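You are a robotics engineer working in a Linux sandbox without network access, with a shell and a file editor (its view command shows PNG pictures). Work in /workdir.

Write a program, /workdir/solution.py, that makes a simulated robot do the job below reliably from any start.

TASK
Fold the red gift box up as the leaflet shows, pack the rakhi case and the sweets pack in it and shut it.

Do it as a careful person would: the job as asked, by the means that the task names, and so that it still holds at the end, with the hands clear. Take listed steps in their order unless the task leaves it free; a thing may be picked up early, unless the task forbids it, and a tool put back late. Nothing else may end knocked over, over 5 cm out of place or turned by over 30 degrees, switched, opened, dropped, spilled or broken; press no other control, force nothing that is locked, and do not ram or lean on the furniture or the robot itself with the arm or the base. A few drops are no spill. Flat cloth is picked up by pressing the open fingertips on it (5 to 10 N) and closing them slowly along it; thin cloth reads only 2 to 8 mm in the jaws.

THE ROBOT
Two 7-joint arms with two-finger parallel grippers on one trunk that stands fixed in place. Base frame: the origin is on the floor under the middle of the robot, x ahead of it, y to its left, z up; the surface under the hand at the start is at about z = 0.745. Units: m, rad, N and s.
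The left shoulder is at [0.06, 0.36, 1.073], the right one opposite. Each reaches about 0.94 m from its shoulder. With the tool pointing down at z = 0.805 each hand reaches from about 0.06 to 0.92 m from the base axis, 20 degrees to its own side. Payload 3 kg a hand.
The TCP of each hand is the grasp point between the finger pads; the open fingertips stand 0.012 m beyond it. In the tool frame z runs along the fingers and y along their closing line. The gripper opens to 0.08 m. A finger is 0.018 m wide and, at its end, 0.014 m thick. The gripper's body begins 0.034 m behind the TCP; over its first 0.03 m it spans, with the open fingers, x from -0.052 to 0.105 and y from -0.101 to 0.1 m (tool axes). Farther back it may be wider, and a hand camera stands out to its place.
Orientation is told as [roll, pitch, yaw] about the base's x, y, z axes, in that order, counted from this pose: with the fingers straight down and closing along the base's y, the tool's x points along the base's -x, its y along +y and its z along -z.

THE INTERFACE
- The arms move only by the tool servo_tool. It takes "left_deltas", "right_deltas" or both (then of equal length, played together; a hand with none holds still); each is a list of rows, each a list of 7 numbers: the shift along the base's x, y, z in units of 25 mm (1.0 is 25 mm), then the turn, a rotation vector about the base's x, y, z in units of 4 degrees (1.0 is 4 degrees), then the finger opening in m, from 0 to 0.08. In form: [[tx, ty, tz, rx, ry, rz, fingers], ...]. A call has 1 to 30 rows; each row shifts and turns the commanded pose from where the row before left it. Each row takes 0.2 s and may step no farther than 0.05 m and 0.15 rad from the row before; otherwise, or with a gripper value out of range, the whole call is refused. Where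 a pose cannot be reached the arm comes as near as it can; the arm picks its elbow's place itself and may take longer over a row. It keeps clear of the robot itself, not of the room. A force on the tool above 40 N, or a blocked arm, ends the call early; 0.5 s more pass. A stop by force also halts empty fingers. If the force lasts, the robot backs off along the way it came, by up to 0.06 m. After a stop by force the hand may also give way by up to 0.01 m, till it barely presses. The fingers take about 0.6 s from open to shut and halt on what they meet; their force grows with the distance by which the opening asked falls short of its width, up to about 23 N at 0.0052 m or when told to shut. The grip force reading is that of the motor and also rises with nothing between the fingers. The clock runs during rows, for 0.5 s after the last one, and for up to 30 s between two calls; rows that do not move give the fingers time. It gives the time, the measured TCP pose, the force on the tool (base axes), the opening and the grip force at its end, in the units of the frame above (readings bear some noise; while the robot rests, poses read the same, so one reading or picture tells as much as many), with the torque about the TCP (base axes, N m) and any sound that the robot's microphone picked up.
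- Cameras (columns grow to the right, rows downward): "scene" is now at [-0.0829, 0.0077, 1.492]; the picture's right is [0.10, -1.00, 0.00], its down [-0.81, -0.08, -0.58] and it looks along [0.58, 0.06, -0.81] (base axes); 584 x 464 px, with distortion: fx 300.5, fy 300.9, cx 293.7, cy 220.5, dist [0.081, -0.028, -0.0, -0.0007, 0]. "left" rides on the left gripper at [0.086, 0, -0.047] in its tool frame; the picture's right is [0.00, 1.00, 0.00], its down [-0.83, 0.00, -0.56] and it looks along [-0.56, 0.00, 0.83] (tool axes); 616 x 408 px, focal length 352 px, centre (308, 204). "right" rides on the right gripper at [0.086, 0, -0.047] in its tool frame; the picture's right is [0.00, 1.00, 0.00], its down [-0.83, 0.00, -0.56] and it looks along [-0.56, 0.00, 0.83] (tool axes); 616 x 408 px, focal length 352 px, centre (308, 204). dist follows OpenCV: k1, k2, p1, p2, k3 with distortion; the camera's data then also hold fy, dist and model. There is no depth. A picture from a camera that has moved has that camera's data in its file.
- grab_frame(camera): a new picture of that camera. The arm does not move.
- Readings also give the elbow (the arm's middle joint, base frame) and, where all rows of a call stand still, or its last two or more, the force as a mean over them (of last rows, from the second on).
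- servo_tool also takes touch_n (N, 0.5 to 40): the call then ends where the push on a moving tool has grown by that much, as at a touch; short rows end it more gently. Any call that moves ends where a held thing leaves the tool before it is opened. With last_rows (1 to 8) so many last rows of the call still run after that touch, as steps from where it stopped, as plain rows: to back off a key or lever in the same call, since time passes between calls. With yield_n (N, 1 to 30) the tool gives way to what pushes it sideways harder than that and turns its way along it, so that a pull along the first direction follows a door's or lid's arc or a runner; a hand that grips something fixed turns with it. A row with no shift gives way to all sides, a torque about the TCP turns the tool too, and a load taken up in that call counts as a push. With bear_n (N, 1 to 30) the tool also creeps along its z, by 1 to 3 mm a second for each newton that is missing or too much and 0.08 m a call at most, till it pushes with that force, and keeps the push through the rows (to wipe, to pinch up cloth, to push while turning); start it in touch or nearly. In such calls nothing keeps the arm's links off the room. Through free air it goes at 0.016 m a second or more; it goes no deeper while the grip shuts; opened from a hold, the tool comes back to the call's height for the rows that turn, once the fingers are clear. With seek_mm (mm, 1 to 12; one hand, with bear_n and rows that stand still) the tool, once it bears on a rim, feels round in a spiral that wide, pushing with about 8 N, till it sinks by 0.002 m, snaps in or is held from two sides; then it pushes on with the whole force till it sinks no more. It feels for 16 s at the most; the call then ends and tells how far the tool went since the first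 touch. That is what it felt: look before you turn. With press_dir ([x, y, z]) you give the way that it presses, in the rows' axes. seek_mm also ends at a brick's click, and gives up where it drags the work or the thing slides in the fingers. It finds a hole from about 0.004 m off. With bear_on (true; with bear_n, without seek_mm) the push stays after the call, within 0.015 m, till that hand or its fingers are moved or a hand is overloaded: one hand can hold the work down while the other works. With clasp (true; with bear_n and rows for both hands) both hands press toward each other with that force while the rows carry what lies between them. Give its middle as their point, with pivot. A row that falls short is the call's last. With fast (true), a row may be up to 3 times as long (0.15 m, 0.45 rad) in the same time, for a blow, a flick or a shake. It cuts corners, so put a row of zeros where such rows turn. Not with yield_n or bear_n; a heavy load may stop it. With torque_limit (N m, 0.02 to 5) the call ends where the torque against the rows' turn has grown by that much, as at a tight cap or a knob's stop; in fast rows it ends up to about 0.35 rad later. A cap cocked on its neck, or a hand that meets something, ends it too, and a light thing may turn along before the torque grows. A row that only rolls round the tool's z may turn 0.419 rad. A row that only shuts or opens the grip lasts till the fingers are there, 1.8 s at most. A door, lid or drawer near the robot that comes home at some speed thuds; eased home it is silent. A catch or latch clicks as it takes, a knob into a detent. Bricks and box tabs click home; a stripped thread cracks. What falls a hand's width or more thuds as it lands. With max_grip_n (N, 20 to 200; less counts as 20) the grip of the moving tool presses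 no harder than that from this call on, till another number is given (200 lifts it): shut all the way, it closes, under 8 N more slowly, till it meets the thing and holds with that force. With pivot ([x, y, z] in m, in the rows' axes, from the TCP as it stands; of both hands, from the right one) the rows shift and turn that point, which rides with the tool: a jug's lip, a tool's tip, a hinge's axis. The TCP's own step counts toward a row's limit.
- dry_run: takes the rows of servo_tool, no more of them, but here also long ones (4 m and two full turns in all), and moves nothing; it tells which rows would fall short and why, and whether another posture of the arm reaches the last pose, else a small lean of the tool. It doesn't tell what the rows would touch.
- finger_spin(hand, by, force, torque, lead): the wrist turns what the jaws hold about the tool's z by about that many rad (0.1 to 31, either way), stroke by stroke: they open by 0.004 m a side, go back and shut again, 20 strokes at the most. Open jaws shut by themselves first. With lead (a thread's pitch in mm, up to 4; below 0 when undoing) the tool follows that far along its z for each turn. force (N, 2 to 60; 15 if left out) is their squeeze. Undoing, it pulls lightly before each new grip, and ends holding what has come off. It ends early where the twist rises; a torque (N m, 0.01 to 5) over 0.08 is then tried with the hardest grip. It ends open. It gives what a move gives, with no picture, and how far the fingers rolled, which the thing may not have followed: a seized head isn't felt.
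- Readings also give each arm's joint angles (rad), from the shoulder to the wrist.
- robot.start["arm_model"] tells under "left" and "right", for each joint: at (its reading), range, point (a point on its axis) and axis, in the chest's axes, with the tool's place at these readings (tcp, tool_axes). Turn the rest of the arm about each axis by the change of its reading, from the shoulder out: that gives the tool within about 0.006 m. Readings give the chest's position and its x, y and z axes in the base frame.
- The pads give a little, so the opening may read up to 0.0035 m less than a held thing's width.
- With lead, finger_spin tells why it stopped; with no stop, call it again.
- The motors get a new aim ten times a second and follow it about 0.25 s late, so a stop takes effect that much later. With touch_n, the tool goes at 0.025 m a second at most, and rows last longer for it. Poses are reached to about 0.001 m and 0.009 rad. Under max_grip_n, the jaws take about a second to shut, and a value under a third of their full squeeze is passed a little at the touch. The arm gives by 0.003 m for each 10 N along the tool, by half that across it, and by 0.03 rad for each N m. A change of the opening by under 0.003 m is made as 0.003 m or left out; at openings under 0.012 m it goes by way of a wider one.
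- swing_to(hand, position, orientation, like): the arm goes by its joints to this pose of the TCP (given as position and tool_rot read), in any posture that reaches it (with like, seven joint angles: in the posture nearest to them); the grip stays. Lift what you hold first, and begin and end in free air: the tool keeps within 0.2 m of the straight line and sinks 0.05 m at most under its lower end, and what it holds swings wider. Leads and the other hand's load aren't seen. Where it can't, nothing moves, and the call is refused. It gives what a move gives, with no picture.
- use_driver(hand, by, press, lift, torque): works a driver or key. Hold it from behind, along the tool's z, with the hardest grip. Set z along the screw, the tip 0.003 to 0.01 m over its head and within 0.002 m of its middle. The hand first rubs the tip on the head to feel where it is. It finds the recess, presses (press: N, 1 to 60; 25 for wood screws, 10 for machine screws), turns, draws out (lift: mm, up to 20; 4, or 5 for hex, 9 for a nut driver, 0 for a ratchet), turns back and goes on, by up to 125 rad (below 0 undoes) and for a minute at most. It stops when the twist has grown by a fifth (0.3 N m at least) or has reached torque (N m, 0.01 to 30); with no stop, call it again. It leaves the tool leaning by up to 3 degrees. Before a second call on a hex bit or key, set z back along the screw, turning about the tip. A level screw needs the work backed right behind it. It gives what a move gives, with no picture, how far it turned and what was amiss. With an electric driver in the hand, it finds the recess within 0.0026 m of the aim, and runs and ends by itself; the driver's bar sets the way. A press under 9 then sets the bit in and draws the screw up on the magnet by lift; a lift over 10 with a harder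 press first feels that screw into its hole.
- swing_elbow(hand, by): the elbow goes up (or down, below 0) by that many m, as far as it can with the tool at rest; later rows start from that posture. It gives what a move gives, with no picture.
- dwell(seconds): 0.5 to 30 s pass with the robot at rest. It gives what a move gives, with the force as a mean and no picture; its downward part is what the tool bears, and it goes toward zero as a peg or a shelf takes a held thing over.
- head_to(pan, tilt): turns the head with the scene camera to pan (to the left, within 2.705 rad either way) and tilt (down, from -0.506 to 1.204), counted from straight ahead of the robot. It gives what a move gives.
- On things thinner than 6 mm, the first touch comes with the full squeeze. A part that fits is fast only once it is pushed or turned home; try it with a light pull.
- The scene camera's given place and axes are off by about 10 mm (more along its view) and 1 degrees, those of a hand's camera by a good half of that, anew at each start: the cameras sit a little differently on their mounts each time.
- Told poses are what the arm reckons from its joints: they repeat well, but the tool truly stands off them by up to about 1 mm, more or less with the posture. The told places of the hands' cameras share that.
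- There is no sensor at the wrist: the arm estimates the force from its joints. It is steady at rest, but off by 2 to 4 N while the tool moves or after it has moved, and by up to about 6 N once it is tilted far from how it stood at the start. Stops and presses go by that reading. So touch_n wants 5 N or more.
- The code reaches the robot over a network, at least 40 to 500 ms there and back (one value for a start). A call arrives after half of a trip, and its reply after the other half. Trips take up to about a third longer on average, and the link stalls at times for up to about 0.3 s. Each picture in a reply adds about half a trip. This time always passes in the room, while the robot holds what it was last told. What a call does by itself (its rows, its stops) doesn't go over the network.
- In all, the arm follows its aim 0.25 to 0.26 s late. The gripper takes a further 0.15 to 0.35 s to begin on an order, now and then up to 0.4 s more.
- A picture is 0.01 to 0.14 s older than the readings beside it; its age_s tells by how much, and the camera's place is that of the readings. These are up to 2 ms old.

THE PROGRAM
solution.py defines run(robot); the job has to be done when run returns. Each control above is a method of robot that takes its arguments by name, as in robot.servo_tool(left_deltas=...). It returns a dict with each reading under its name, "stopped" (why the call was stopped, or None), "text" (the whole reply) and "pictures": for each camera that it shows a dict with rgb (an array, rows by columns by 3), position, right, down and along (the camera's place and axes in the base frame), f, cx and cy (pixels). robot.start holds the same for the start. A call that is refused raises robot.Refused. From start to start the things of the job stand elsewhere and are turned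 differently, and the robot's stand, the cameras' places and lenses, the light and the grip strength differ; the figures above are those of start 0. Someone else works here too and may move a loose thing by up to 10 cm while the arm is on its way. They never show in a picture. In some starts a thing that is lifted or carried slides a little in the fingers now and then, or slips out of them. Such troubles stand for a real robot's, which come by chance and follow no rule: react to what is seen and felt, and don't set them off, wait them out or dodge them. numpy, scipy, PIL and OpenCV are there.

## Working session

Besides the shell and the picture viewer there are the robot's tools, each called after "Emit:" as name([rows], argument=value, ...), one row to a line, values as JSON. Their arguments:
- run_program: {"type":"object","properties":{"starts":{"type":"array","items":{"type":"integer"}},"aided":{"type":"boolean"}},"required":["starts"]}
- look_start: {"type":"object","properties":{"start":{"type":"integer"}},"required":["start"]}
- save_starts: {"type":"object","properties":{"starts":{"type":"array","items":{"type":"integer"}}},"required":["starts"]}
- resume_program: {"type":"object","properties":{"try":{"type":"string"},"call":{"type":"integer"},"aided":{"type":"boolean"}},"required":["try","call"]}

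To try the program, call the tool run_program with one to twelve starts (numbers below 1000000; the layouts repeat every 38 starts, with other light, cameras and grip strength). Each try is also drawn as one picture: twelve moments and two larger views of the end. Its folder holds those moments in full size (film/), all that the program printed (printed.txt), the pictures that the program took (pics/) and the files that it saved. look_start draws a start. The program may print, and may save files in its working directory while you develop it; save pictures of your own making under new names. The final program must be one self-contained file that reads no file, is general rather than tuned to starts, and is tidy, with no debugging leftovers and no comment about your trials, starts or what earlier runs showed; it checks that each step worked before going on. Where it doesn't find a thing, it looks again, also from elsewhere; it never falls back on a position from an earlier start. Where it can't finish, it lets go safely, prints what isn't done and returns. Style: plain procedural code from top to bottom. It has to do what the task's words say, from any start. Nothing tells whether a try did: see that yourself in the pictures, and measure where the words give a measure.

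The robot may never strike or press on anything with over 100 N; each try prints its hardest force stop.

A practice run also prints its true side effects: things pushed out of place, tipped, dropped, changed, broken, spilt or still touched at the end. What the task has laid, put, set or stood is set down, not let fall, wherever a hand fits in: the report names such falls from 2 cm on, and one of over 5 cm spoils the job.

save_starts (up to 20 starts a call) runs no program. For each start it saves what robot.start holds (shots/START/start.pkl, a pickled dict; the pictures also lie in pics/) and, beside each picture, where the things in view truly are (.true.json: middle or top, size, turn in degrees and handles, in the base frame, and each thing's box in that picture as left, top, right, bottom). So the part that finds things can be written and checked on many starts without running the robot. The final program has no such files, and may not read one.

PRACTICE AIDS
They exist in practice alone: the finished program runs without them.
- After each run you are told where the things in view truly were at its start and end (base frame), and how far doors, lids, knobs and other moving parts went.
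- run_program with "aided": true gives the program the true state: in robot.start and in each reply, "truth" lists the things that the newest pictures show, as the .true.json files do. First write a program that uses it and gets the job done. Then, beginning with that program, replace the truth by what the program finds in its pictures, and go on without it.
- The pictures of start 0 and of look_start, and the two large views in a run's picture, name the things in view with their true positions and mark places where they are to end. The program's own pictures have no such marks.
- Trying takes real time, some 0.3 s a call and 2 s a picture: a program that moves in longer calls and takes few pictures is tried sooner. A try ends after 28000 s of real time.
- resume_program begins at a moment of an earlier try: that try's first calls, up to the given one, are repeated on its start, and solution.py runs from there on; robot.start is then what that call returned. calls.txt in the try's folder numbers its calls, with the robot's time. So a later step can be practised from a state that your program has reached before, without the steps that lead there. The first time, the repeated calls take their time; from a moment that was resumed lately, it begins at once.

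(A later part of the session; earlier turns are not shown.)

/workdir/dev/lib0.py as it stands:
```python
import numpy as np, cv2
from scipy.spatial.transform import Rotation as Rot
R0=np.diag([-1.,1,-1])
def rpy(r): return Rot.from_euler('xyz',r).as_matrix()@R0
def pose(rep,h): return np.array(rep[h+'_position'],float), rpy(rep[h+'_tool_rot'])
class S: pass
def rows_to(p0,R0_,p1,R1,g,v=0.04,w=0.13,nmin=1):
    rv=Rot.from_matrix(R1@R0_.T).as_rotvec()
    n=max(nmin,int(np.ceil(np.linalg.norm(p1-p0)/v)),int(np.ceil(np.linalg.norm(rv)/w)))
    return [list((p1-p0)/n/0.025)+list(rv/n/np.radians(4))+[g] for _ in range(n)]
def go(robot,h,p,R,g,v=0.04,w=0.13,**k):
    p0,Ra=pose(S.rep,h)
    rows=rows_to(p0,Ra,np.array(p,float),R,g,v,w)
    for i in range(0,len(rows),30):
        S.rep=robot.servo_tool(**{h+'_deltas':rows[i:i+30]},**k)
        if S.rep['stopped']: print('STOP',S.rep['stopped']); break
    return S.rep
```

View /tmp/m.png

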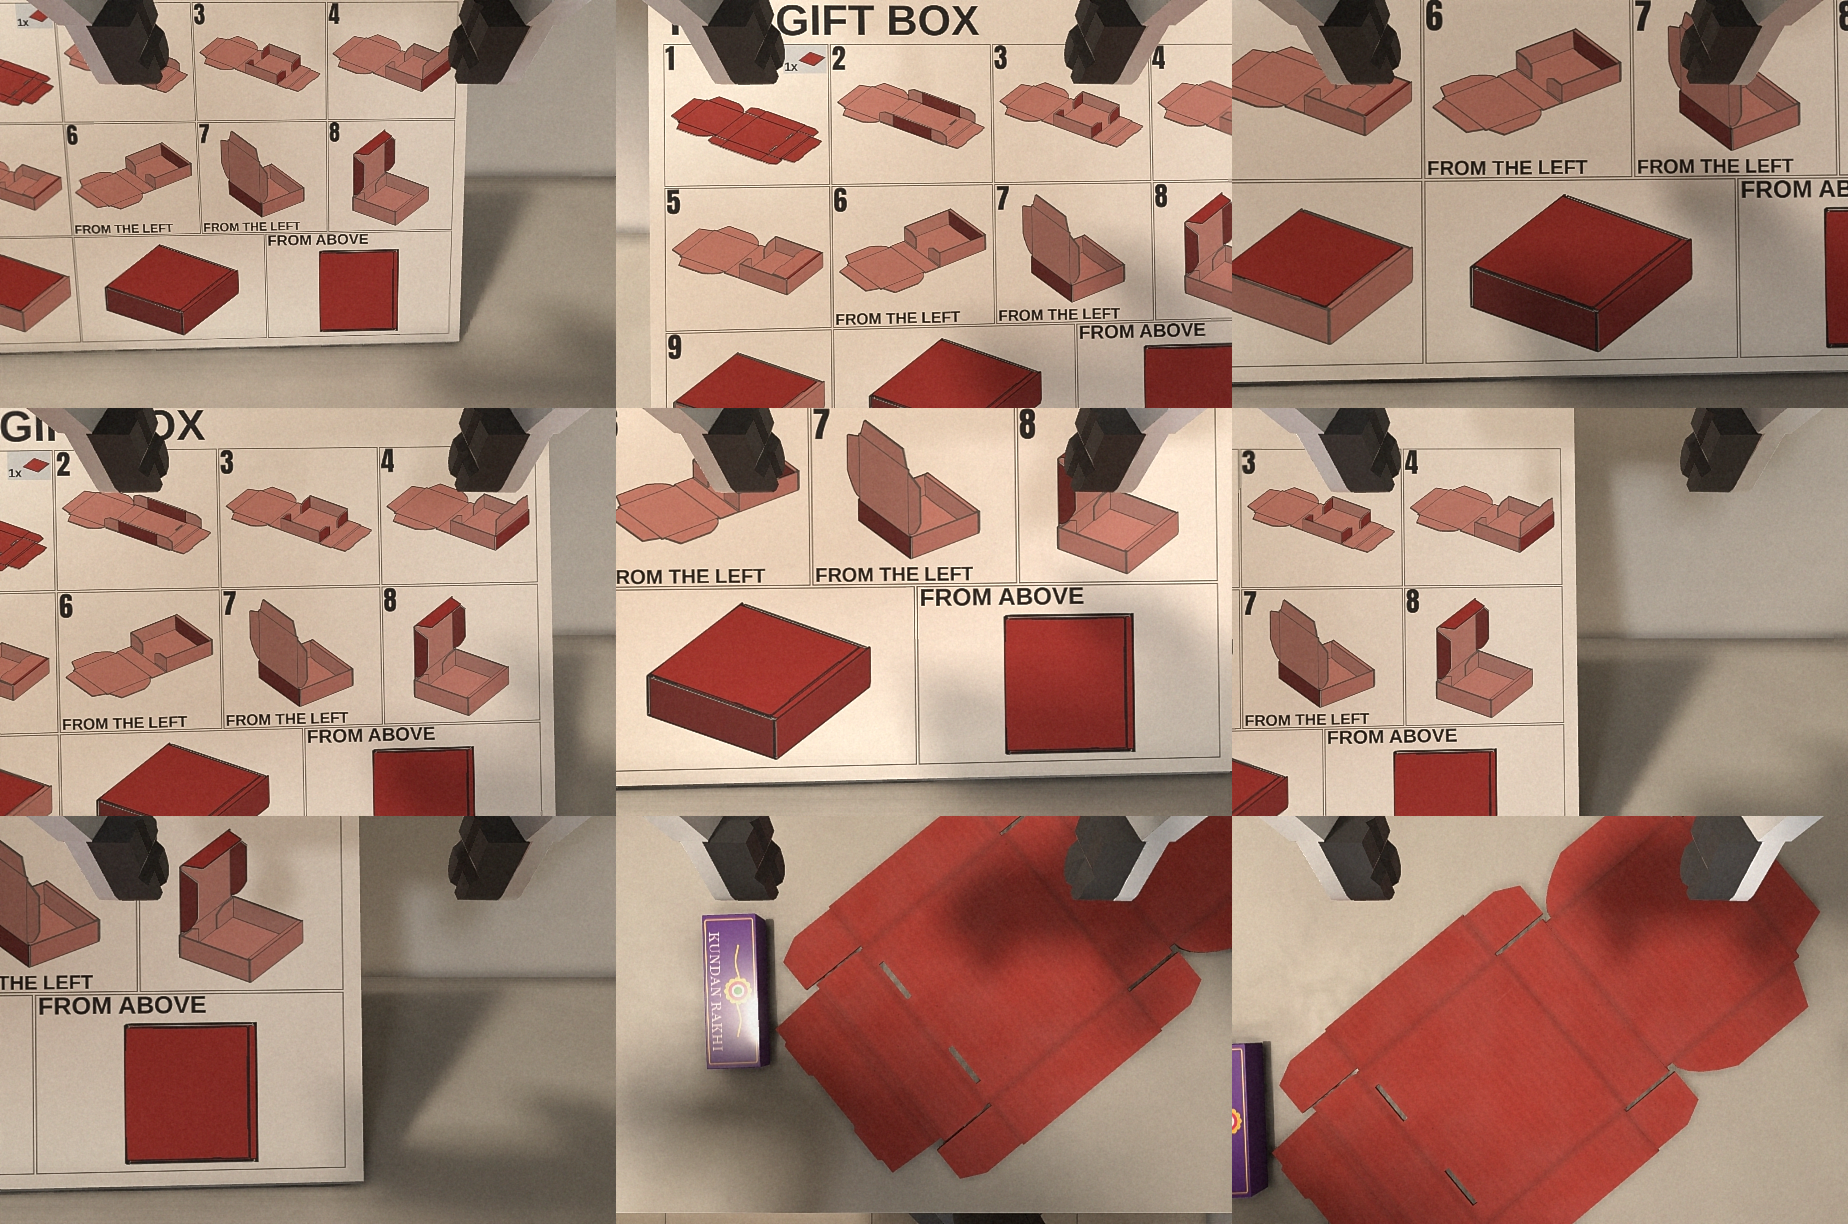

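```bash
cd /workdir; cat > dev/geo.py <<'EOF'
import json,numpy as np,collections
acc=collections.defaultdict(lambda:collections.defaultdict(list))
for s in range(38):
    T={}
    for c in ('scene','left','right'):
        for x in json.load(open(f'shots/{s}/pics/000_{c}.true.json'))['things']: T[x['name']]=x
    b=T['red gift box']; c=np.array(b['centre'][:2]); 
    # refine yaw from lid flap + inner wall
    y=np.radians(b['yaw'])
    if 'red gift box lid flap' in T and 'red gift box inner wall' in T:
        d=np.array(T['red gift box lid flap']['centre'][:2])-np.array(T['red gift box inner wall']['centre'][:2])
        y=np.arctan2(d[1],d[0])-np.pi/2
    R=np.array([[np.cos(y),-np.sin(y)],[np.sin(y),np.cos(y)]])
    for n,x in T.items():
        if not n.startswith('red'): continue
        for k in ('centre','pivot','top'):
            if k in x: acc[n][k].append(R.T@(np.array(x[k][:2])-c))
        if 'handles' in x: acc[n]['h'].append(R.T@(np.array(x['handles'][0][:2])-c))
        if 'axis' in x: acc[n]['axis'].append(R.T@np.array(x['axis'][:2])/1000)
for n,d in acc.items():
    print(n,{k:(np.round(np.mean(v,0)*1000,1).tolist(),len(v)) for k,v in d.items()})
EOF
python3 dev/geo.py
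cat > dev/ortho.py <<'EOF'
import json,numpy as np,cv2,sys
def load(p):
    c=json.load(open(p+'.json')); c['rgb']=cv2.imread(p+'.png')[:,:,::-1]; return c
def project(c,P):
    d=P-np.array(c['position']); 
    x=d@np.array(c['right']);y=d@np.array(c['down']);z=d@np.array(c['along'])
    x=x/z;y=y/z
    if 'dist' in c:
        k1,k2,p1,p2,k3=c['dist']; r=x*x+y*y; q=1+k1*r+k2*r*r+k3*r**3
        x,y=x*q+2*p1*x*y+p2*(r+2*x*x), y*q+p1*(r+2*y*y)+2*p2*x*y
    return np.stack([c['f']*x+c['cx'],c.get('fy',c['f'])*y+c['cy']],-1)
def ortho(c,cen,yaw,xr,yr,res,z=0.747):
    xs=np.arange(xr[0],xr[1],res); ys=np.arange(yr[1],yr[0],-res)
    X,Y=np.meshgrid(xs,ys)
    P=np.stack([cen[0]+np.cos(yaw)*X-np.sin(yaw)*Y,cen[1]+np.sin(yaw)*X+np.cos(yaw)*Y,0*X+z],-1)
    uv=project(c,P).astype(np.float32)
    return cv2.remap(np.ascontiguousarray(c['rgb']),uv[...,0],uv[...,1],cv2.INTER_CUBIC)
if __name__=='__main__':
    ims=[]
    for n in ('019','021','024'):
        c=load(f'runs/003_start0/pics/{n}_right')
        im=ortho(c,[0.451,0.09],np.radians(-140.4),(-0.15,0.15),(-0.2,0.32),0.0005).copy()
        for x in np.arange(-0.15,0.15,0.05):
            for y in np.arange(-0.2,0.32,0.05):
                cv2.drawMarker(im,(int(round((x+0.15)/0.0005)),int(round((0.32-y)/0.0005))),(0,255,255),cv2.MARKER_CROSS,8)
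        ims.append(im)
    cv2.imwrite('/tmp/m.png',np.hstack(ims)[:,:,::-1])
EOF
python3 dev/ortho.py
```

```text
red gift box {'centre': ([0.0, 0.0], 38)}
red gift box inside {'top': ([-0.1, 1.7], 38)}
red gift box right lid wing {'centre': ([94.0, 196.3], 31), 'pivot': ([76.9, 193.4], 31), 'h': ([105.9, 206.3], 31), 'axis': ([0.0, -1.0], 31)}
red gift box lid {'centre': ([-0.2, 193.4], 27), 'pivot': ([-0.1, 121.6], 27), 'axis': ([1.0, 0.0], 27)}
red gift box right back ear {'centre': ([103.8, 98.7], 36), 'pivot': ([104.7, 73.3], 36), 'h': ([99.7, 117.8], 36), 'axis': ([1.0, 0.0], 36)}
red gift box lid flap {'centre': ([0.0, 282.7], 16), 'pivot': ([0.2, 264.8], 16), 'h': ([-0.0, 293.6], 16), 'axis': ([1.0, -0.0], 16)}
red gift box left front ear {'centre': ([-104.0, -101.7], 30), 'pivot': ([-104.6, -73.1], 30), 'h': ([-94.8, -124.0], 30), 'axis': ([-1.0, -0.0], 30)}
red gift box back wall {'centre': ([-0.1, 99.4], 38), 'pivot': ([-0.0, 76.7], 38), 'axis': ([1.0, 0.0], 38)}
red gift box inner wall {'centre': ([-0.1, -150.7], 18), 'pivot': ([-0.1, -128.3], 18), 'h': ([0.1, -164.8], 18), 'axis': ([-1.0, -0.0], 18)}
red gift box wall top {'centre': ([0.0, -125.1], 26), 'pivot': ([0.1, -121.6], 26), 'axis': ([-1.0, -0.0], 26)}
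red gift box front wall {'centre': ([0.1, -99.2], 32), 'pivot': ([0.1, -76.5], 32), 'axis': ([-1.0, -0.0], 32)}
red gift box left lid wing {'centre': ([-94.2, 196.1], 30), 'pivot': ([-77.0, 193.3], 30), 'h': ([-106.1, 206.4], 30), 'axis': ([-0.0, 1.0], 30)}
red gift box right side {'centre': ([104.2, 0.1], 37), 'pivot': ([81.5, 0.1], 37), 'axis': ([0.0, -1.0], 37)}
red gift box left side {'centre': ([-104.2, -0.0], 38), 'pivot': ([-81.6, 0.0], 38), 'axis': ([-0.0, 1.0], 38)}
red gift box right front ear {'centre': ([104.1, -101.7], 33), 'pivot': ([104.8, -73.0], 33), 'h': ([99.7, -123.8], 33), 'axis': ([-1.0, -0.0], 33)}
red gift box left back ear {'centre': ([-104.0, 98.6], 34), 'pivot': ([-104.9, 73.2], 34), 'h': ([-95.0, 117.7], 34), 'axis': ([1.0, 0.0], 34)}
```

View /tmp/m.png

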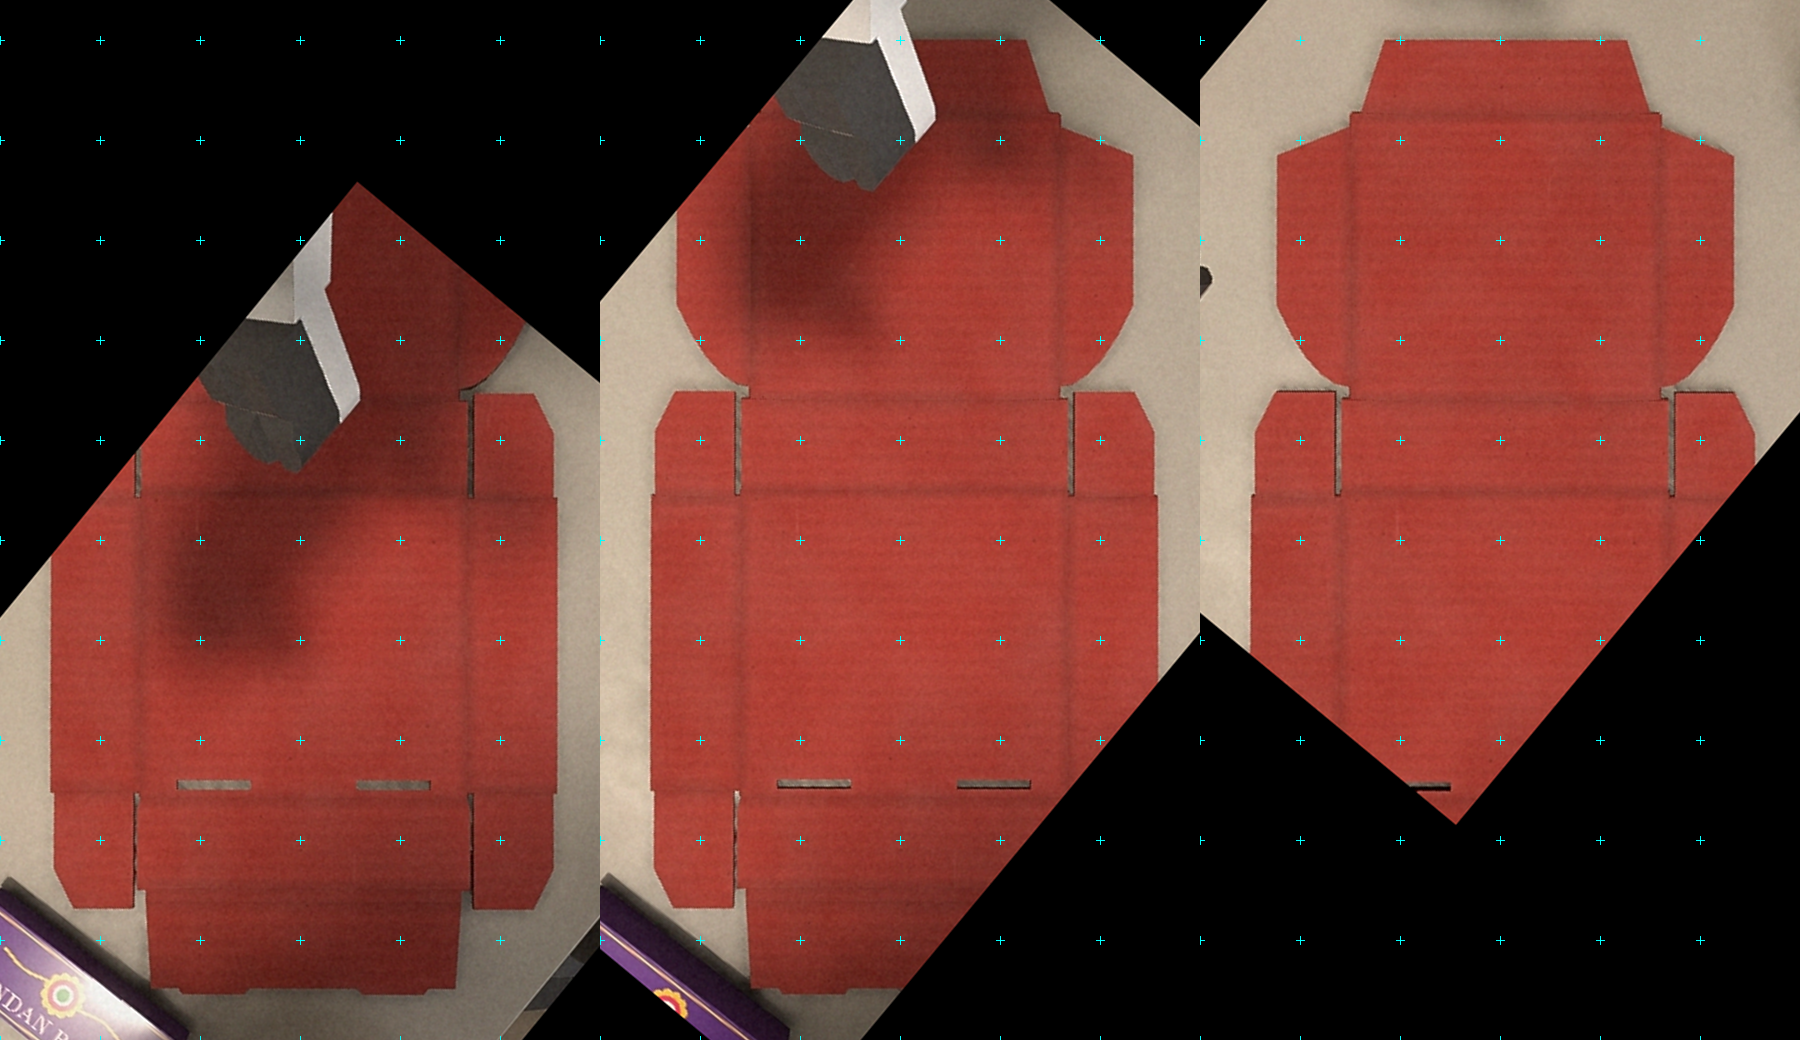

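```bash
cd /workdir/dev && cat > e2.py <<'EOF'
def pr(tag,h):
    r=S.rep; print(tag,r['time_s'],r[h+'_position'],r[h+'_tool_rot'],r[h+'_force'],r[h+'_gripper_width'],r['stopped'])
def run(robot):
    S.rep=robot.start
    # photos of the right hand by the left camera
    go(robot,'right',[0.5,-0.05,0.95],rpy([0,0,0]),0.0)
    def look(cpos,target):
        a=np.array(target)-np.array(cpos); a/=np.linalg.norm(a)
        rt=np.cross(a,[0,0,1.]); rt/=np.linalg.norm(rt); rt=-rt; dn=np.cross(a,rt)
        Cb=np.stack([rt,dn,a],1); Ct=np.stack([[0,1,0],[-0.8266,0,-0.5628],[-0.5628,0,0.8266]],1)
        R=Cb@Ct.T; return np.array(cpos)-R@[0.086,0,-0.047],R
    p,R=look([0.5,0.17,0.94],[0.5,-0.05,0.97])
    r=robot.swing_to(hand='left',position=list(p),orientation=list(Rot.from_matrix(R@R0).as_euler('xyz'))); S.rep=r; pr('sw','left')
    for yaw,g in ((0,0.0),(1.5708,0.0),(1.5708,0.08),(1.5708,0.03)):
        go(robot,'right',[0.5,-0.08,0.95],rpy([0,0,yaw]),g)
        S.rep=robot.dwell(seconds=1.0)
        robot.grab_frame(camera='left'); pr('photo','right')
    go(robot,'left',[0.45,0.4,1.05],rpy([0,0,0]),0.0)
    # table touches
    P=np.array([0.5,-0.42,0.80])
    for rr in ((0,0,0),(0,0.26,0),(0,0.52,0),(0,0.785,0),(0,-0.26,0),(0,-0.52,0),(0.17,0,0),(0.35,0,0),(0.52,0,0)):
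        R=rpy(rr)
        go(robot,'right',P,R,0.0)
        go(robot,'right',P-[0,0,0.036],R,0.0)
        S.rep=robot.dwell(seconds=0.5); pr('above','right')
        S.rep=robot.servo_tool(right_deltas=[[0,0,-0.04,0,0,0,0.0]]*20,touch_n=5); pr('touch %s'%(rr,),'right')
        S.rep=robot.dwell(seconds=0.5); pr('  dwell','right')
        for k in range(2):
            S.rep=robot.servo_tool(right_deltas=[[0,0,-0.06,0,0,0,0.0]]+[[0]*7]*3); pr('  deeper','right')
        S.rep=robot.servo_tool(right_deltas=[[0]*7]*3); pr('  zero','right')
        go(robot,'right',P,R,0.0); pr('  up','right')
EOF
cat lib0.py e2.py > ../solution.py
```

```text
(no output)
```

Emit:
run_program(starts=[0])

```text
start 0: the program ran to its end; ended at 125 s after 96 calls; force stops 0; side effects: none; picture: runs/004_start0/film.png
truly, at the start (base frame, m): red gift box middle [0.451, 0.09, 0.746], turned -141.0 degrees; rakhi case middle [0.43, 0.299, 0.754], turned -178.0 degrees; red gift box inside top [0.452, 0.089, 0.748], turned -141.0 degrees; sweets pack middle [0.466, -0.248, 0.754], turned 23.0 degrees; red gift box right lid wing middle [0.503, -0.121, 0.746], turned to 0.0 degrees (shut 90.0, open 0.0); red gift box lid middle [0.573, -0.059, 0.746], turned to 0.0 degrees (shut 90.0, open 0.0); red gift box right back ear middle [0.433, -0.052, 0.746], turned to 0.0 degrees (shut 90.0, open 0.0); red gift box lid flap middle [0.63, -0.128, 0.746], turned to 0.0 degrees (shut 90.0, open 0.0); red gift box left front ear middle [0.466, 0.235, 0.746], turned to -0.0 degrees (shut 90.0, open 0.0); red gift box back wall middle [0.514, 0.014, 0.746], turned to -0.0 degrees (shut 90.0, open 0.0); red gift box inner wall middle [0.355, 0.207, 0.746], turned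 to 0.0 degrees (shut 90.0, open 0.0); red gift box wall top middle [0.371, 0.187, 0.746], turned to -0.0 degrees (shut 90.0, open 0.0); red gift box front wall middle [0.387, 0.167, 0.746], turned to -0.0 degrees (shut 90.0, open 0.0); red gift box left lid wing middle [0.648, -0.001, 0.746], turned to 0.0 degrees (shut 90.0, open 0.0); red gift box right side middle [0.37, 0.024, 0.746], turned to 0.0 degrees (shut 90.0, open 0.0); red gift box left side middle [0.531, 0.157, 0.746], turned to 0.0 degrees (shut 90.0, open 0.0)
truly, at the end (base frame, m): red gift box middle [0.451, 0.09, 0.746], turned -141.0 degrees; rakhi case middle [0.43, 0.299, 0.754], turned -178.0 degrees; red gift box inside top [0.452, 0.089, 0.748], turned -141.0 degrees; sweets pack middle [0.466, -0.248, 0.754], turned 23.0 degrees; red gift box right lid wing middle [0.503, -0.121, 0.746], turned to 0.0 degrees (shut 90.0, open 0.0); red gift box lid flap middle [0.63, -0.128, 0.746], turned to 0.0 degrees (shut 90.0, open 0.0); red gift box left front ear middle [0.466, 0.235, 0.746], turned to -0.0 degrees (shut 90.0, open 0.0); orange t-shirt middle [0.671, 0.455, 0.777], its own corners (two of the hem, then the upper outer ends) [[0.592, 0.45, 0.746], [0.664, 0.458, 0.746], [0.72, 0.356, 0.746], [0.616, 0.532, 0.746]], the middle of its top edge [0.755, 0.432, 0.75], 20% lying open; red gift box lid middle [0.573, -0.059, 0.746], turned to 0.0 degrees (shut 90.0, open 0.0); red gift box inner wall middle [0.355, 0.207, 0.746], turned to 0.0 degrees (shut 90.0, open 0.0); red gift box right back ear middle [0.433, -0.052, 0.746], turned to 0.0 degrees (shut 90.0, open 0.0); red gift box wall top middle [0.371, 0.187, 0.746], turned to -0.0 degrees (shut 90.0, open 0.0); red gift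 box front wall middle [0.387, 0.167, 0.746], turned to -0.0 degrees (shut 90.0, open 0.0); red gift box left side middle [0.531, 0.157, 0.746], turned to 0.0 degrees (shut 90.0, open 0.0); red gift box back wall middle [0.514, 0.014, 0.746], turned to -0.0 degrees (shut 90.0, open 0.0); red gift box left lid wing middle [0.648, -0.001, 0.746], turned to 0.0 degrees (shut 90.0, open 0.0)
truly, parts that move: red gift box right lid wing turns from 90 (shut) to 0 (open) degrees: 0 at the start, 0 to 0 on the way, 0 at the end; red gift box lid turns from 90 (shut) to 0 (open) degrees: 0 at the start, 0 to 0 on the way, 0 at the end; red gift box right back ear turns from 90 (shut) to 0 (open) degrees: 0 at the start, 0 to 0 on the way, 0 at the end; red gift box lid flap turns from 90 (shut) to 0 (open) degrees: 0 at the start, 0 to 0 on the way, 0 at the end; red gift box left front ear turns from 90 (shut) to 0 (open) degrees: -0 at the start, -0 to -0 on the way, -0 at the end; red gift box back wall turns from 90 (shut) to 0 (open) degrees: -0 at the start, -0 to -0 on the way, -0 at the end; red gift box inner wall turns from 90 (shut) to 0 (open) degrees: 0 at the start, 0 to 0 on the way, 0 at the end; red gift box wall top turns from 90 (shut) to 0 (open) degrees: -0 at the start, -0 to -0 on the way, -0 at the end
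, -0.1] 0.0 None
  zero 93.1 [0.5022, -0.4206, 0.7828] [0.002, -0.503, 0.002] [-1.6, -0.2, -0.1] 0.0 None
  up 94.0 [0.4997, -0.4204, 0.8] [0.002, -0.52, 0.0] [-0.1, -0.3, -2.5] 0.0 None
above 97.4 [0.4993, -0.4199, 0.763] [0.173, -0.005, 0.007] [-1.7, -1.5, -0.8] 0.0 None
touch (0.17, 0, 0) 99.1 [0.4992, -0.4203, 0.7598] [0.173, -0.005, 0.007] [-1.1, -0.7, 0.7] 0.0 stopped in row 6 (right hand): the force on the tool changed by as much as was asked; the commanded pose now lies on the row's line, as far along as the tool got
  dwell 100.2 [0.4992, -0.4202, 0.7598] [0.173, -0.005, 0.007] [-1.1, -0.7, 0.7] 0.0 None
  deeper 101.5 [0.4992, -0.4202, 0.7598] [0.171, -0.005, 0.007] [-1.7, 0.0, 3.5] 0.0 None
  deeper 102.9 [0.4992, -0.4202, 0.7597] [0.169, -0.003, 0.007] [-3.3, 0.5, 8.9] 0.0 None
  zero 104.0 [0.4992, -0.4202, 0.7597] [0.169, -0.003, 0.007] [-3.2, 0.4, 9.0] 0.0 None
  up 105.7 [0.5011, -0.4196, 0.7966] [0.169, -0.003, -0.002] [0.0, -0.6, 0.4] 0.0 None
above 108.5 [0.5002, -0.4202, 0.7636] [0.351, -0.003, 0.002] [-0.9, 2.3, -1.0] 0.0 None
touch (0.35, 0, 0) 110.0 [0.5, -0.4206, 0.7613] [0.351, -0.003, 0.0] [-0.4, 1.0, 0.0] 0.0 stopped in row 5 (right hand): the force on the tool changed by as much as was asked; the commanded pose now lies on the row's line, as far along as the tool got
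  dwell 111.0 [0.5001, -0.4206, 0.7613] [0.351, -0.003, 0.002] [-0.6, 1.2, 0.4] 0.0 None
  deeper 112.4 [0.5001, -0.4206, 0.7613] [0.351, -0.003, 0.002] [-1.0, 1.5, 3.2] 0.0 None
  deeper 113.7 [0.5001, -0.4205, 0.7613] [0.349, -0.002, 0.002] [-2.3, 2.4, 9.0] 0.0 None
  zero 114.9 [0.5001, -0.4205, 0.7613] [0.349, -0.002, 0.002] [-2.3, 2.5, 9.1] 0.0 None
  up 115.6 [0.4997, -0.4208, 0.7959] [0.346, 0.0, -0.002] [0.5, 0.3, -2.4] 0.0 None
above 118.3 [0.5, -0.4202, 0.7638] [0.52, -0.002, 0.0] [0.1, 0.9, -0.6] 0.0 None
touch (0.52, 0, 0) 119.7 [0.5, -0.4204, 0.7625] [0.52, -0.002, 0.0] [0.8, 0.5, 0.1] 0.0 stopped in row 4 (right hand): the force on the tool changed by as much as was asked; the commanded pose now lies on the row's line, as far along as the tool got
  dwell 120.7 [0.5, -0.4204, 0.7625] [0.52, -0.002, 0.0] [0.7, 0.5, 0.1] 0.0 None
  deeper 122.0 [0.5, -0.4204, 0.7624] [0.519, 0.0, 0.0] [0.3, 0.8, 3.2] 0.0 None
  deeper 123.4 [0.5, -0.4203, 0.7624] [0.519, 0.0, 0.002] [-1.0, 1.7, 9.8] 0.0 None
  zero 124.5 [0.5, -0.4203, 0.7624] [0.519, 0.0, 0.002] [-0.9, 1.7, 9.6] 0.0 None
  up 125.4 [0.5, -0.4197, 0.7969] [0.525, 0.007, -0.004] [0.9, 0.2, -1.8] 0.0 None
```

```bash
cd /workdir/runs/004_start0; grep -E "^(touch|photo|sw)|dwell" printed.txt | cut -c1-110; cd pics; python3 -c "
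from PIL import Image
import glob
fs=sorted(glob.glob('*_left.png'))[1:5]
print(fs)
im=Image.new('RGB',(1800,1400))
for i,f in enumerate(fs):
    im.paste(Image.open(f).rotate(180).crop((158,60,458,293)).resize((900,700),Image.BICUBIC),((i%2)*900,(i//2)*700))
im.save('/tmp/m.png')
"
```

```text
sw 6.2 [0.5002, 0.0894, 0.9959] [-0.011, -1.106, -1.562] [-1.0, 0.6, 1.2] 0.08 None
photo 9.3 [0.4996, -0.0782, 0.9492] [-0.005, -0.002, 0.005] [0.1, 0.9, 1.1] 0.0 None
photo 14.1 [0.4998, -0.08, 0.9506] [0.005, 0.0, 1.566] [0.9, 0.1, 0.9] 0.0 None
photo 16.9 [0.5001, -0.0802, 0.9494] [-0.005, 0.005, 1.573] [-0.2, 0.8, 0.3] 0.08 None
photo 20.0 [0.5, -0.0792, 0.9504] [0.005, -0.003, 1.573] [0.6, -1.8, -1.0] 0.03 None
touch (0, 0, 0) 31.1 [0.5008, -0.4198, 0.7576] [0.002, -0.005, 0.007] [0.0, -0.2, -0.3] 0.0 stopped in row 9 (
  dwell 32.2 [0.5008, -0.4198, 0.7576] [0.002, -0.005, 0.007] [-0.1, -0.3, -0.5] 0.0 None
touch (0, 0.26, 0) 41.7 [0.4995, -0.4198, 0.7593] [-0.002, 0.258, -0.002] [-0.9, -0.3, 0.9] 0.0 stopped in row
  dwell 42.8 [0.4995, -0.4198, 0.7593] [-0.002, 0.258, -0.002] [-0.8, -0.4, 0.9] 0.0 None
touch (0, 0.52, 0) 52.3 [0.4999, -0.4193, 0.7603] [0.004, 0.518, 0.003] [0.0, -0.4, 1.6] 0.0 stopped in row 6 
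  dwell 53.3 [0.5, -0.4193, 0.7603] [0.004, 0.518, 0.003] [0.1, -0.4, 1.7] 0.0 None
touch (0, 0.785, 0) 62.8 [0.5002, -0.4204, 0.7603] [0.002, 0.787, 0.002] [0.5, -0.9, 1.4] 0.0 stopped in row 7
  dwell 63.9 [0.5001, -0.4204, 0.7603] [0.002, 0.787, 0.002] [0.5, -1.1, 1.3] 0.0 None
touch (0, -0.26, 0) 74.6 [0.4996, -0.4199, 0.7594] [0.0, -0.258, 0.002] [-0.1, -0.6, 0.0] 0.0 stopped in row 7
  dwell 75.7 [0.4997, -0.4199, 0.7594] [0.0, -0.258, 0.002] [0.0, -0.6, 0.1] 0.0 None
touch (0, -0.52, 0) 87.9 [0.502, -0.4205, 0.7851] [0.002, -0.503, 0.002] [-0.2, -0.1, 0.1] 0.0 None
  dwell 89.0 [0.502, -0.4205, 0.7852] [0.0, -0.503, 0.002] [-0.2, -0.2, 0.1] 0.0 None
touch (0.17, 0, 0) 99.1 [0.4992, -0.4203, 0.7598] [0.173, -0.005, 0.007] [-1.1, -0.7, 0.7] 0.0 stopped in row 
  dwell 100.2 [0.4992, -0.4202, 0.7598] [0.173, -0.005, 0.007] [-1.1, -0.7, 0.7] 0.0 None
touch (0.35, 0, 0) 110.0 [0.5, -0.4206, 0.7613] [0.351, -0.003, 0.0] [-0.4, 1.0, 0.0] 0.0 stopped in row 5 (ri
  dwell 111.0 [0.5001, -0.4206, 0.7613] [0.351, -0.003, 0.002] [-0.6, 1.2, 0.4] 0.0 None
touch (0.52, 0, 0) 119.7 [0.5, -0.4204, 0.7625] [0.52, -0.002, 0.0] [0.8, 0.5, 0.1] 0.0 stopped in row 4 (righ
  dwell 120.7 [0.5, -0.4204, 0.7625] [0.52, -0.002, 0.0] [0.7, 0.5, 0.1] 0.0 None
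['006_left.png', '010_left.png', '013_left.png', '017_left.png']
```

View /tmp/m.png

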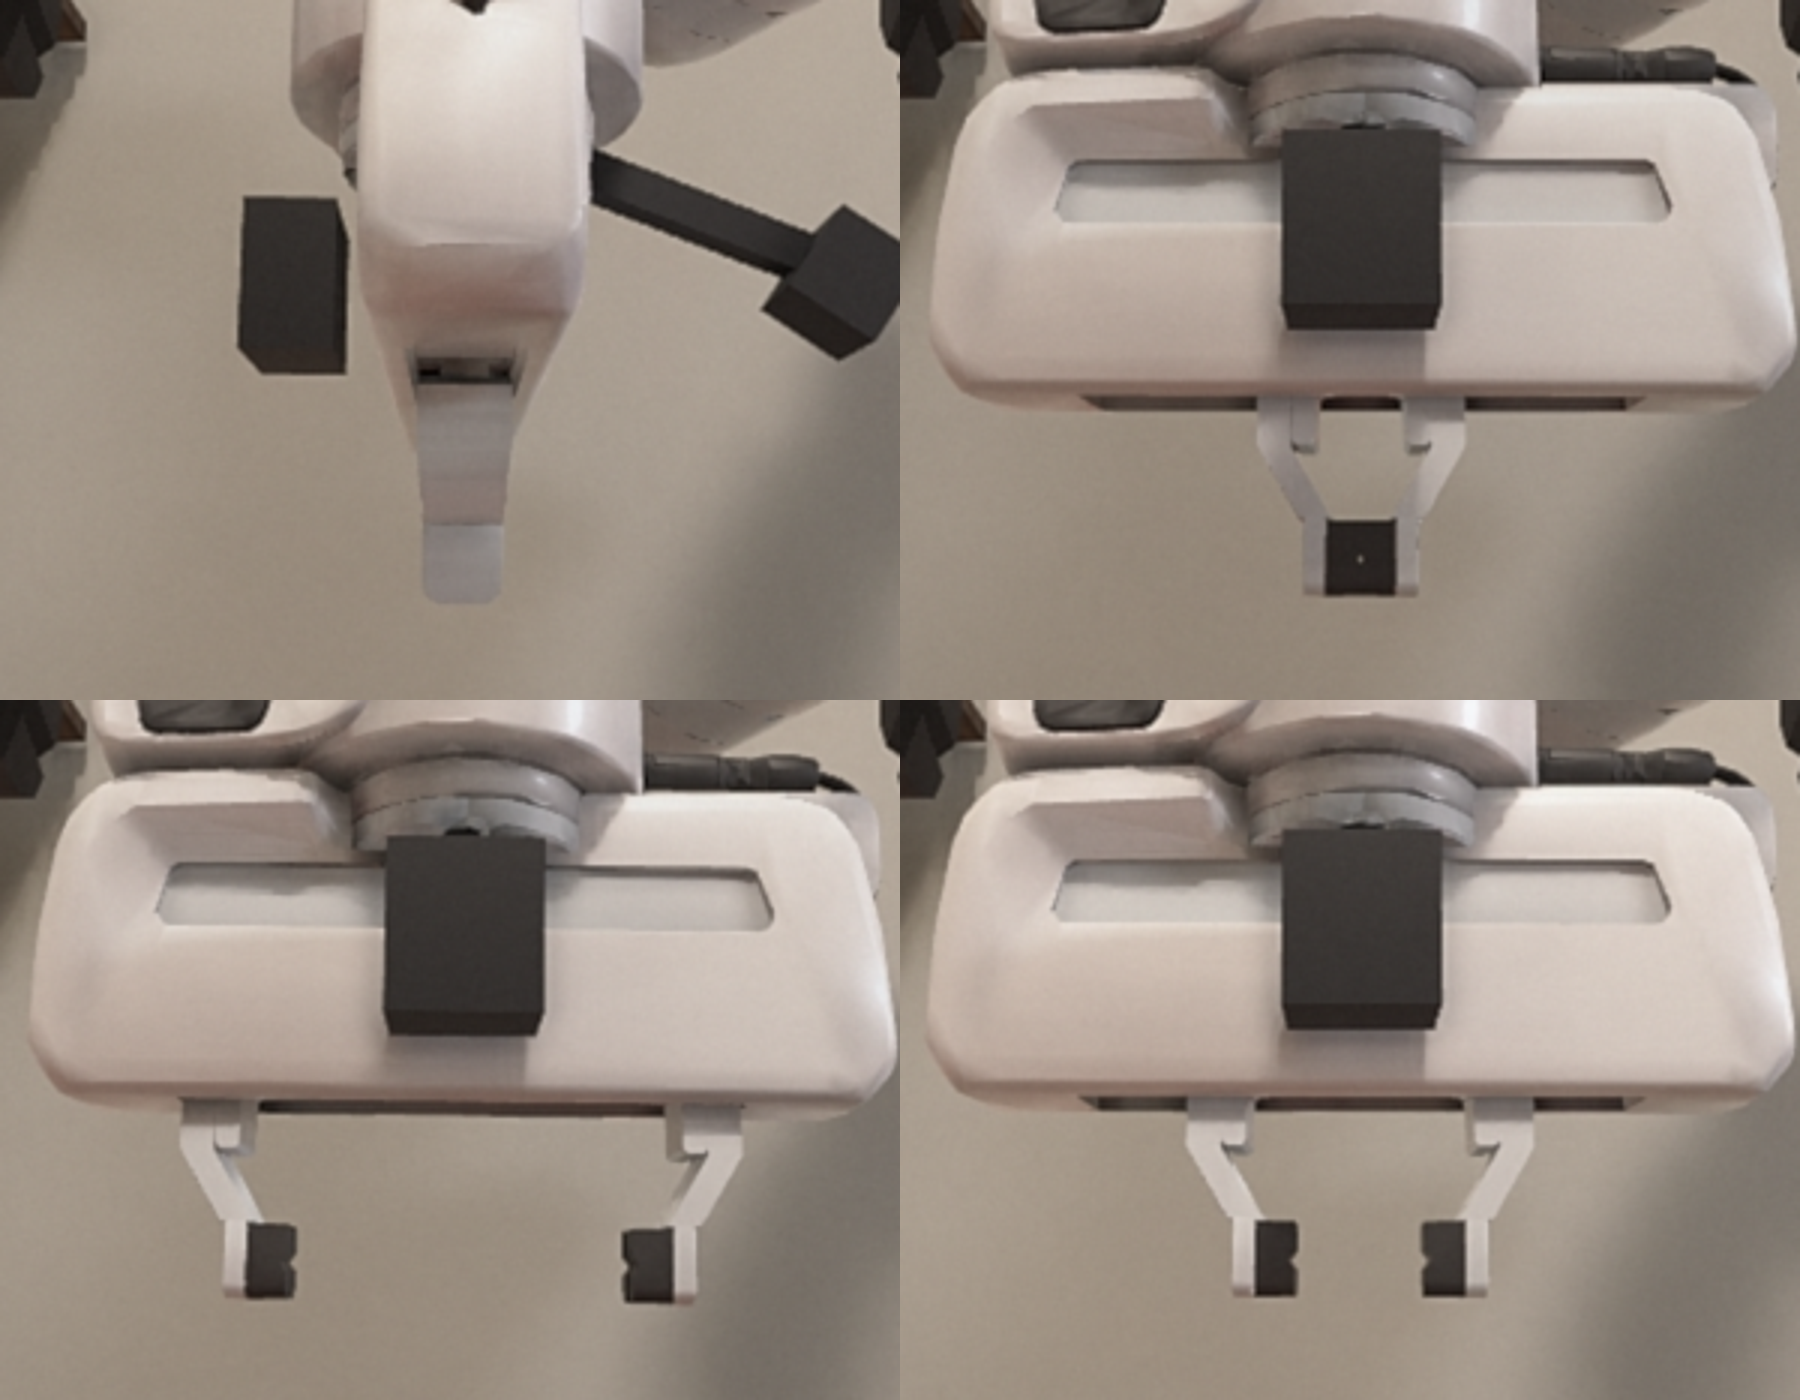

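```bash
cd /workdir/dev && grep -B3 "touch (0, -0.52" ../runs/004_start0/printed.txt | cut -c1-400; cat > lib1.py <<'EOF'
import numpy as np, cv2, time
from scipy.spatial.transform import Rotation as Rot
R0=np.diag([-1.,1,-1])
D=np.radians
def rpy(r): return Rot.from_euler('xyz',r).as_matrix()@R0
def rv(v): return Rot.from_rotvec(v).as_matrix()
def pose(rep,h): return np.array(rep[h+'_position'],float), rpy(rep[h+'_tool_rot'])
class S: pass
def init(robot):
    S.robot=robot; S.rep=robot.start; S.cmd={}
    for h in ('left','right'):
        p,R=pose(S.rep,h); S.cmd[h]=[p,R,S.rep[h+'_gripper_width']]
def sync(h):
    p,R=pose(S.rep,h); S.cmd[h][0]=p; S.cmd[h][1]=R
def play(paths,v=0.04,w=0.12,hold=0,**k):
    """paths: {hand:[(p,R,g),...]}; None keeps the last value"""
    n=max(len(x) for x in paths.values()); seq={h:[] for h in paths}
    cur={h:list(S.cmd[h]) for h in paths}
    for i in range(n):
        nxt={}; m=1
        for h,x in paths.items():
            t=x[i] if i<len(x) else (None,None,None)
            t=[c if a is None else a for a,c in zip(t,cur[h])]; t[0]=np.array(t[0],float); nxt[h]=t
            r=Rot.from_matrix(t[1]@cur[h][1].T).as_rotvec()
            m=max(m,int(np.ceil(np.linalg.norm(t[0]-cur[h][0])/v-1e-6)),int(np.ceil(np.linalg.norm(r)/w-1e-6)))
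        for h,t in nxt.items():
            r=Rot.from_matrix(t[1]@cur[h][1].T).as_rotvec(); d=t[0]-cur[h][0]
            for j in range(1,m+1):
                seq[h].append(([float(a) for a in d/m/0.025]+[float(a) for a in r/m/D(4)]+[float(t[2])],[cur[h][0]+d*j/m,rv(r*j/m)@cur[h][1],t[2]]))
            cur[h]=t
    for h in seq:
        for _ in range(hold): seq[h].append(([0.]*6+[float(cur[h][2])],list(cur[h])))
    N=len(next(iter(seq.values())))
    for i in range(0,N,30):
        S.rep=S.robot.servo_tool(**{h+'_deltas':[a for a,_ in seq[h][i:i+30]] for h in seq},**k)
        for h in seq: S.cmd[h]=list(seq[h][min(N,i+30)-1][1])
        if S.rep['stopped']:
            if 'touch_n' not in k: print('STOP',S.rep['stopped'])
            for h in seq: sync(h)
            return False
        for l in S.rep['text'].split('\n'):
            if l.split(':')[0] not in S.robot.start and not 'joints allow' in l: print('NOTE',l[:300])
    return True
def go(h,p=None,R=None,g=None,**k): return play({h:[(p,R,g)]},**k)
def truth(cams=('scene',)):
    T={}
    for c in cams:
        r=S.robot.grab_frame(camera=c)
        t=r['truth']
        for x in (t['things'] if isinstance(t,dict) else t): T[x['name'].replace('red gift box ','')]=x
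    return T
SH={'left side':'LS','right side':'RS','left front ear':'LFE','right front ear':'RFE','left back ear':'LBE','right back ear':'RBE','front wall':'FW','wall top':'WT','inner wall':'IW','back wall':'BW','lid':'LID','left lid wing':'LW','right lid wing':'RW','lid flap':'FL'}
def angles(tag,cams=('scene',)):
    T=truth(cams); b=T.get('red gift box')
    print('%s t=%.0f'%(tag,S.rep['time_s']),' '.join('%s=%.0f'%(s,T[n]['now']) for n,s in SH.items() if n in T), (b['centre'],b['yaw'],b['tilt']) if b else '')
    return T
def setbox(T):
    b=T['red gift box']; S.c=np.array(b['centre'][:2]+[0.745]); y=D(b['yaw'])
    ps=[(np.array(T[n]['pivot'][:2]),q) for n,q in (('lid',(0,.1216)),('back wall',(0,.0766)),('front wall',(0,-.0766)),('wall top',(0,-.1216)),('left side',(-.0815,0)),('right side',(.0815,0)),('lid flap',(0,.2648)),('inner wall',(0,-.1283)),('left lid wing',(-.077,.1933)),('right lid wing',(.077,.1933))) if n in T]
    if all(abs(x.get('now',0))<2 for x in T.values()):
        A=np.array([p for p,q in ps]);Q=np.array([q for p,q in ps]); a=A-A.mean(0);q=Q-Q.mean(0)
        y=np.arctan2((q[:,0]*a[:,1]-q[:,1]*a[:,0]).sum(),(q*a).sum()); S.c[:2]=A.mean(0)-rv([0,0,y])[:2,:2]@Q.mean(0)
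    S.B=rv([0,0,y])
def W(u,v,z): return S.c+S.B@np.array([u,v,z])/1000
def Bx(p): return S.B.T@(np.array(p)-S.c)*1000
def ori(cam,lean=(0,0)):
    """cam: direction (deg, box frame, 0=+u) of the tool's x; lean: (deg toward +u, deg toward +v) of the hand's top"""
    c=D(cam); R=np.array([[np.cos(c),np.sin(c),0],[np.sin(c),-np.cos(c),0],[0,0,-1.]])
    return S.B@rv([-D(lean[1]),D(lean[0]),0])@R
def at(u,v,z,R,tp=(0,0,12.3)):
    return W(u,v,z)-R@np.array(tp)/1000
def pr(tag,h):
    r=S.rep; p,R=pose(r,h)
    print(tag,h[0],'tip',np.round(Bx(p+R@[0,0,.0123]),1),'err',np.round(S.B.T@(p-S.cmd[h][0])*1000,1),'F',np.round(S.B.T@r[h+'_force'],1),'w',r[h+'_gripper_width'])
EOF
cat > e3.py <<'EOF'
def run(robot):
    init(robot)
    setbox(angles('start'))
    RL=ori(180,(-10,0)); RR=ori(0)
    play({'left':[(at(-40,0,150,RL),RL,0)],'right':[(at(145,0,150,RR),RR,0)]})
    play({'left':[(at(-40,0,12,RL),RL,0)],'right':[(at(145,0,8,RR),RR,0)]})
    go('left',at(-40,0,-5,RL),v=0.002,touch_n=5); pr('touch','left')
    go('left',S.cmd['left'][0]-[0,0,0.004],hold=2); pr('pin','left')
    go('right',at(145,0,-5,RR),v=0.002,touch_n=5); pr('touch','right')
    z0=Bx(S.cmd['right'][0])[2]-12.3
    go('right',at(145,0,z0+2,RR)); go('right',at(145,0,z0+0.3,RR),hold=2); pr('low','right')
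    go('right',at(125,0,z0+0.3,RR),v=0.001,touch_n=5); pr('edge','right')
    u0=Bx(S.cmd['right'][0])[0]
    L=45
    def arc(a,sq=1.0,dz=0): return at(u0-L+(L-sq)*np.cos(D(a)),0,z0+0.3+(L-sq)*np.sin(D(a))+dz,RR)
    go('right',arc(0),hold=2); pr('sq','right')
    for a in (10,20,30,45,60):
        play({'right':[(arc(b),None,None) for b in np.linspace(a-10 if a<40 else a-15,a,4)[1:]]},hold=2); pr('arc%d'%a,'right'); angles('',('right',))
    go('right',at(92,0,30,RR),v=0.004,hold=2); pr('90','right'); angles('',('right',))
    go('right',at(145,0,30,RR),v=0.01,hold=2); angles('rel',('right',))
    S.rep=robot.dwell(seconds=10); angles('rel+10',('right',))
    go('right',at(145,0,8,RR)); go('right',at(125,0,8,RR),v=0.005);go('right',at(92,0,30,RR),v=0.005,hold=2); pr('90','right'); angles('',('right',))
    S.rep=robot.dwell(seconds=20)
    go('right',at(145,0,30,RR),v=0.01,hold=2); angles('rel',('right',))
    go('right',at(145,0,8,RR)); go('right',at(125,0,8,RR),v=0.005);go('right',at(92,0,30,RR),v=0.005)
    go('right',at(70,0,36,RR),v=0.005,hold=2); pr('120','right'); angles('',('right',))
    go('right',at(145,0,36,RR),v=0.01,hold=2); angles('rel',('right',))
    S.rep=robot.dwell(seconds=10); angles('rel+10',('right','scene'))
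EOF
cat lib1.py e3.py > ../solution.py
```

```text
  zero 79.5 [0.4997, -0.4199, 0.7593] [-0.002, -0.258, 0.002] [-1.7, -0.3, 7.7] 0.0 None
  up 80.5 [0.5006, -0.4198, 0.7974] [0.005, -0.26, -0.007] [-1.1, -0.3, -1.3] 0.0 None
above 83.4 [0.5004, -0.4207, 0.7988] [-0.005, -0.518, 0.003] [-0.4, 0.8, 0.7] 0.0 None
touch (0, -0.52, 0) 87.9 [0.502, -0.4205, 0.7851] [0.002, -0.503, 0.002] [-0.2, -0.1, 0.1] 0.0 None
```

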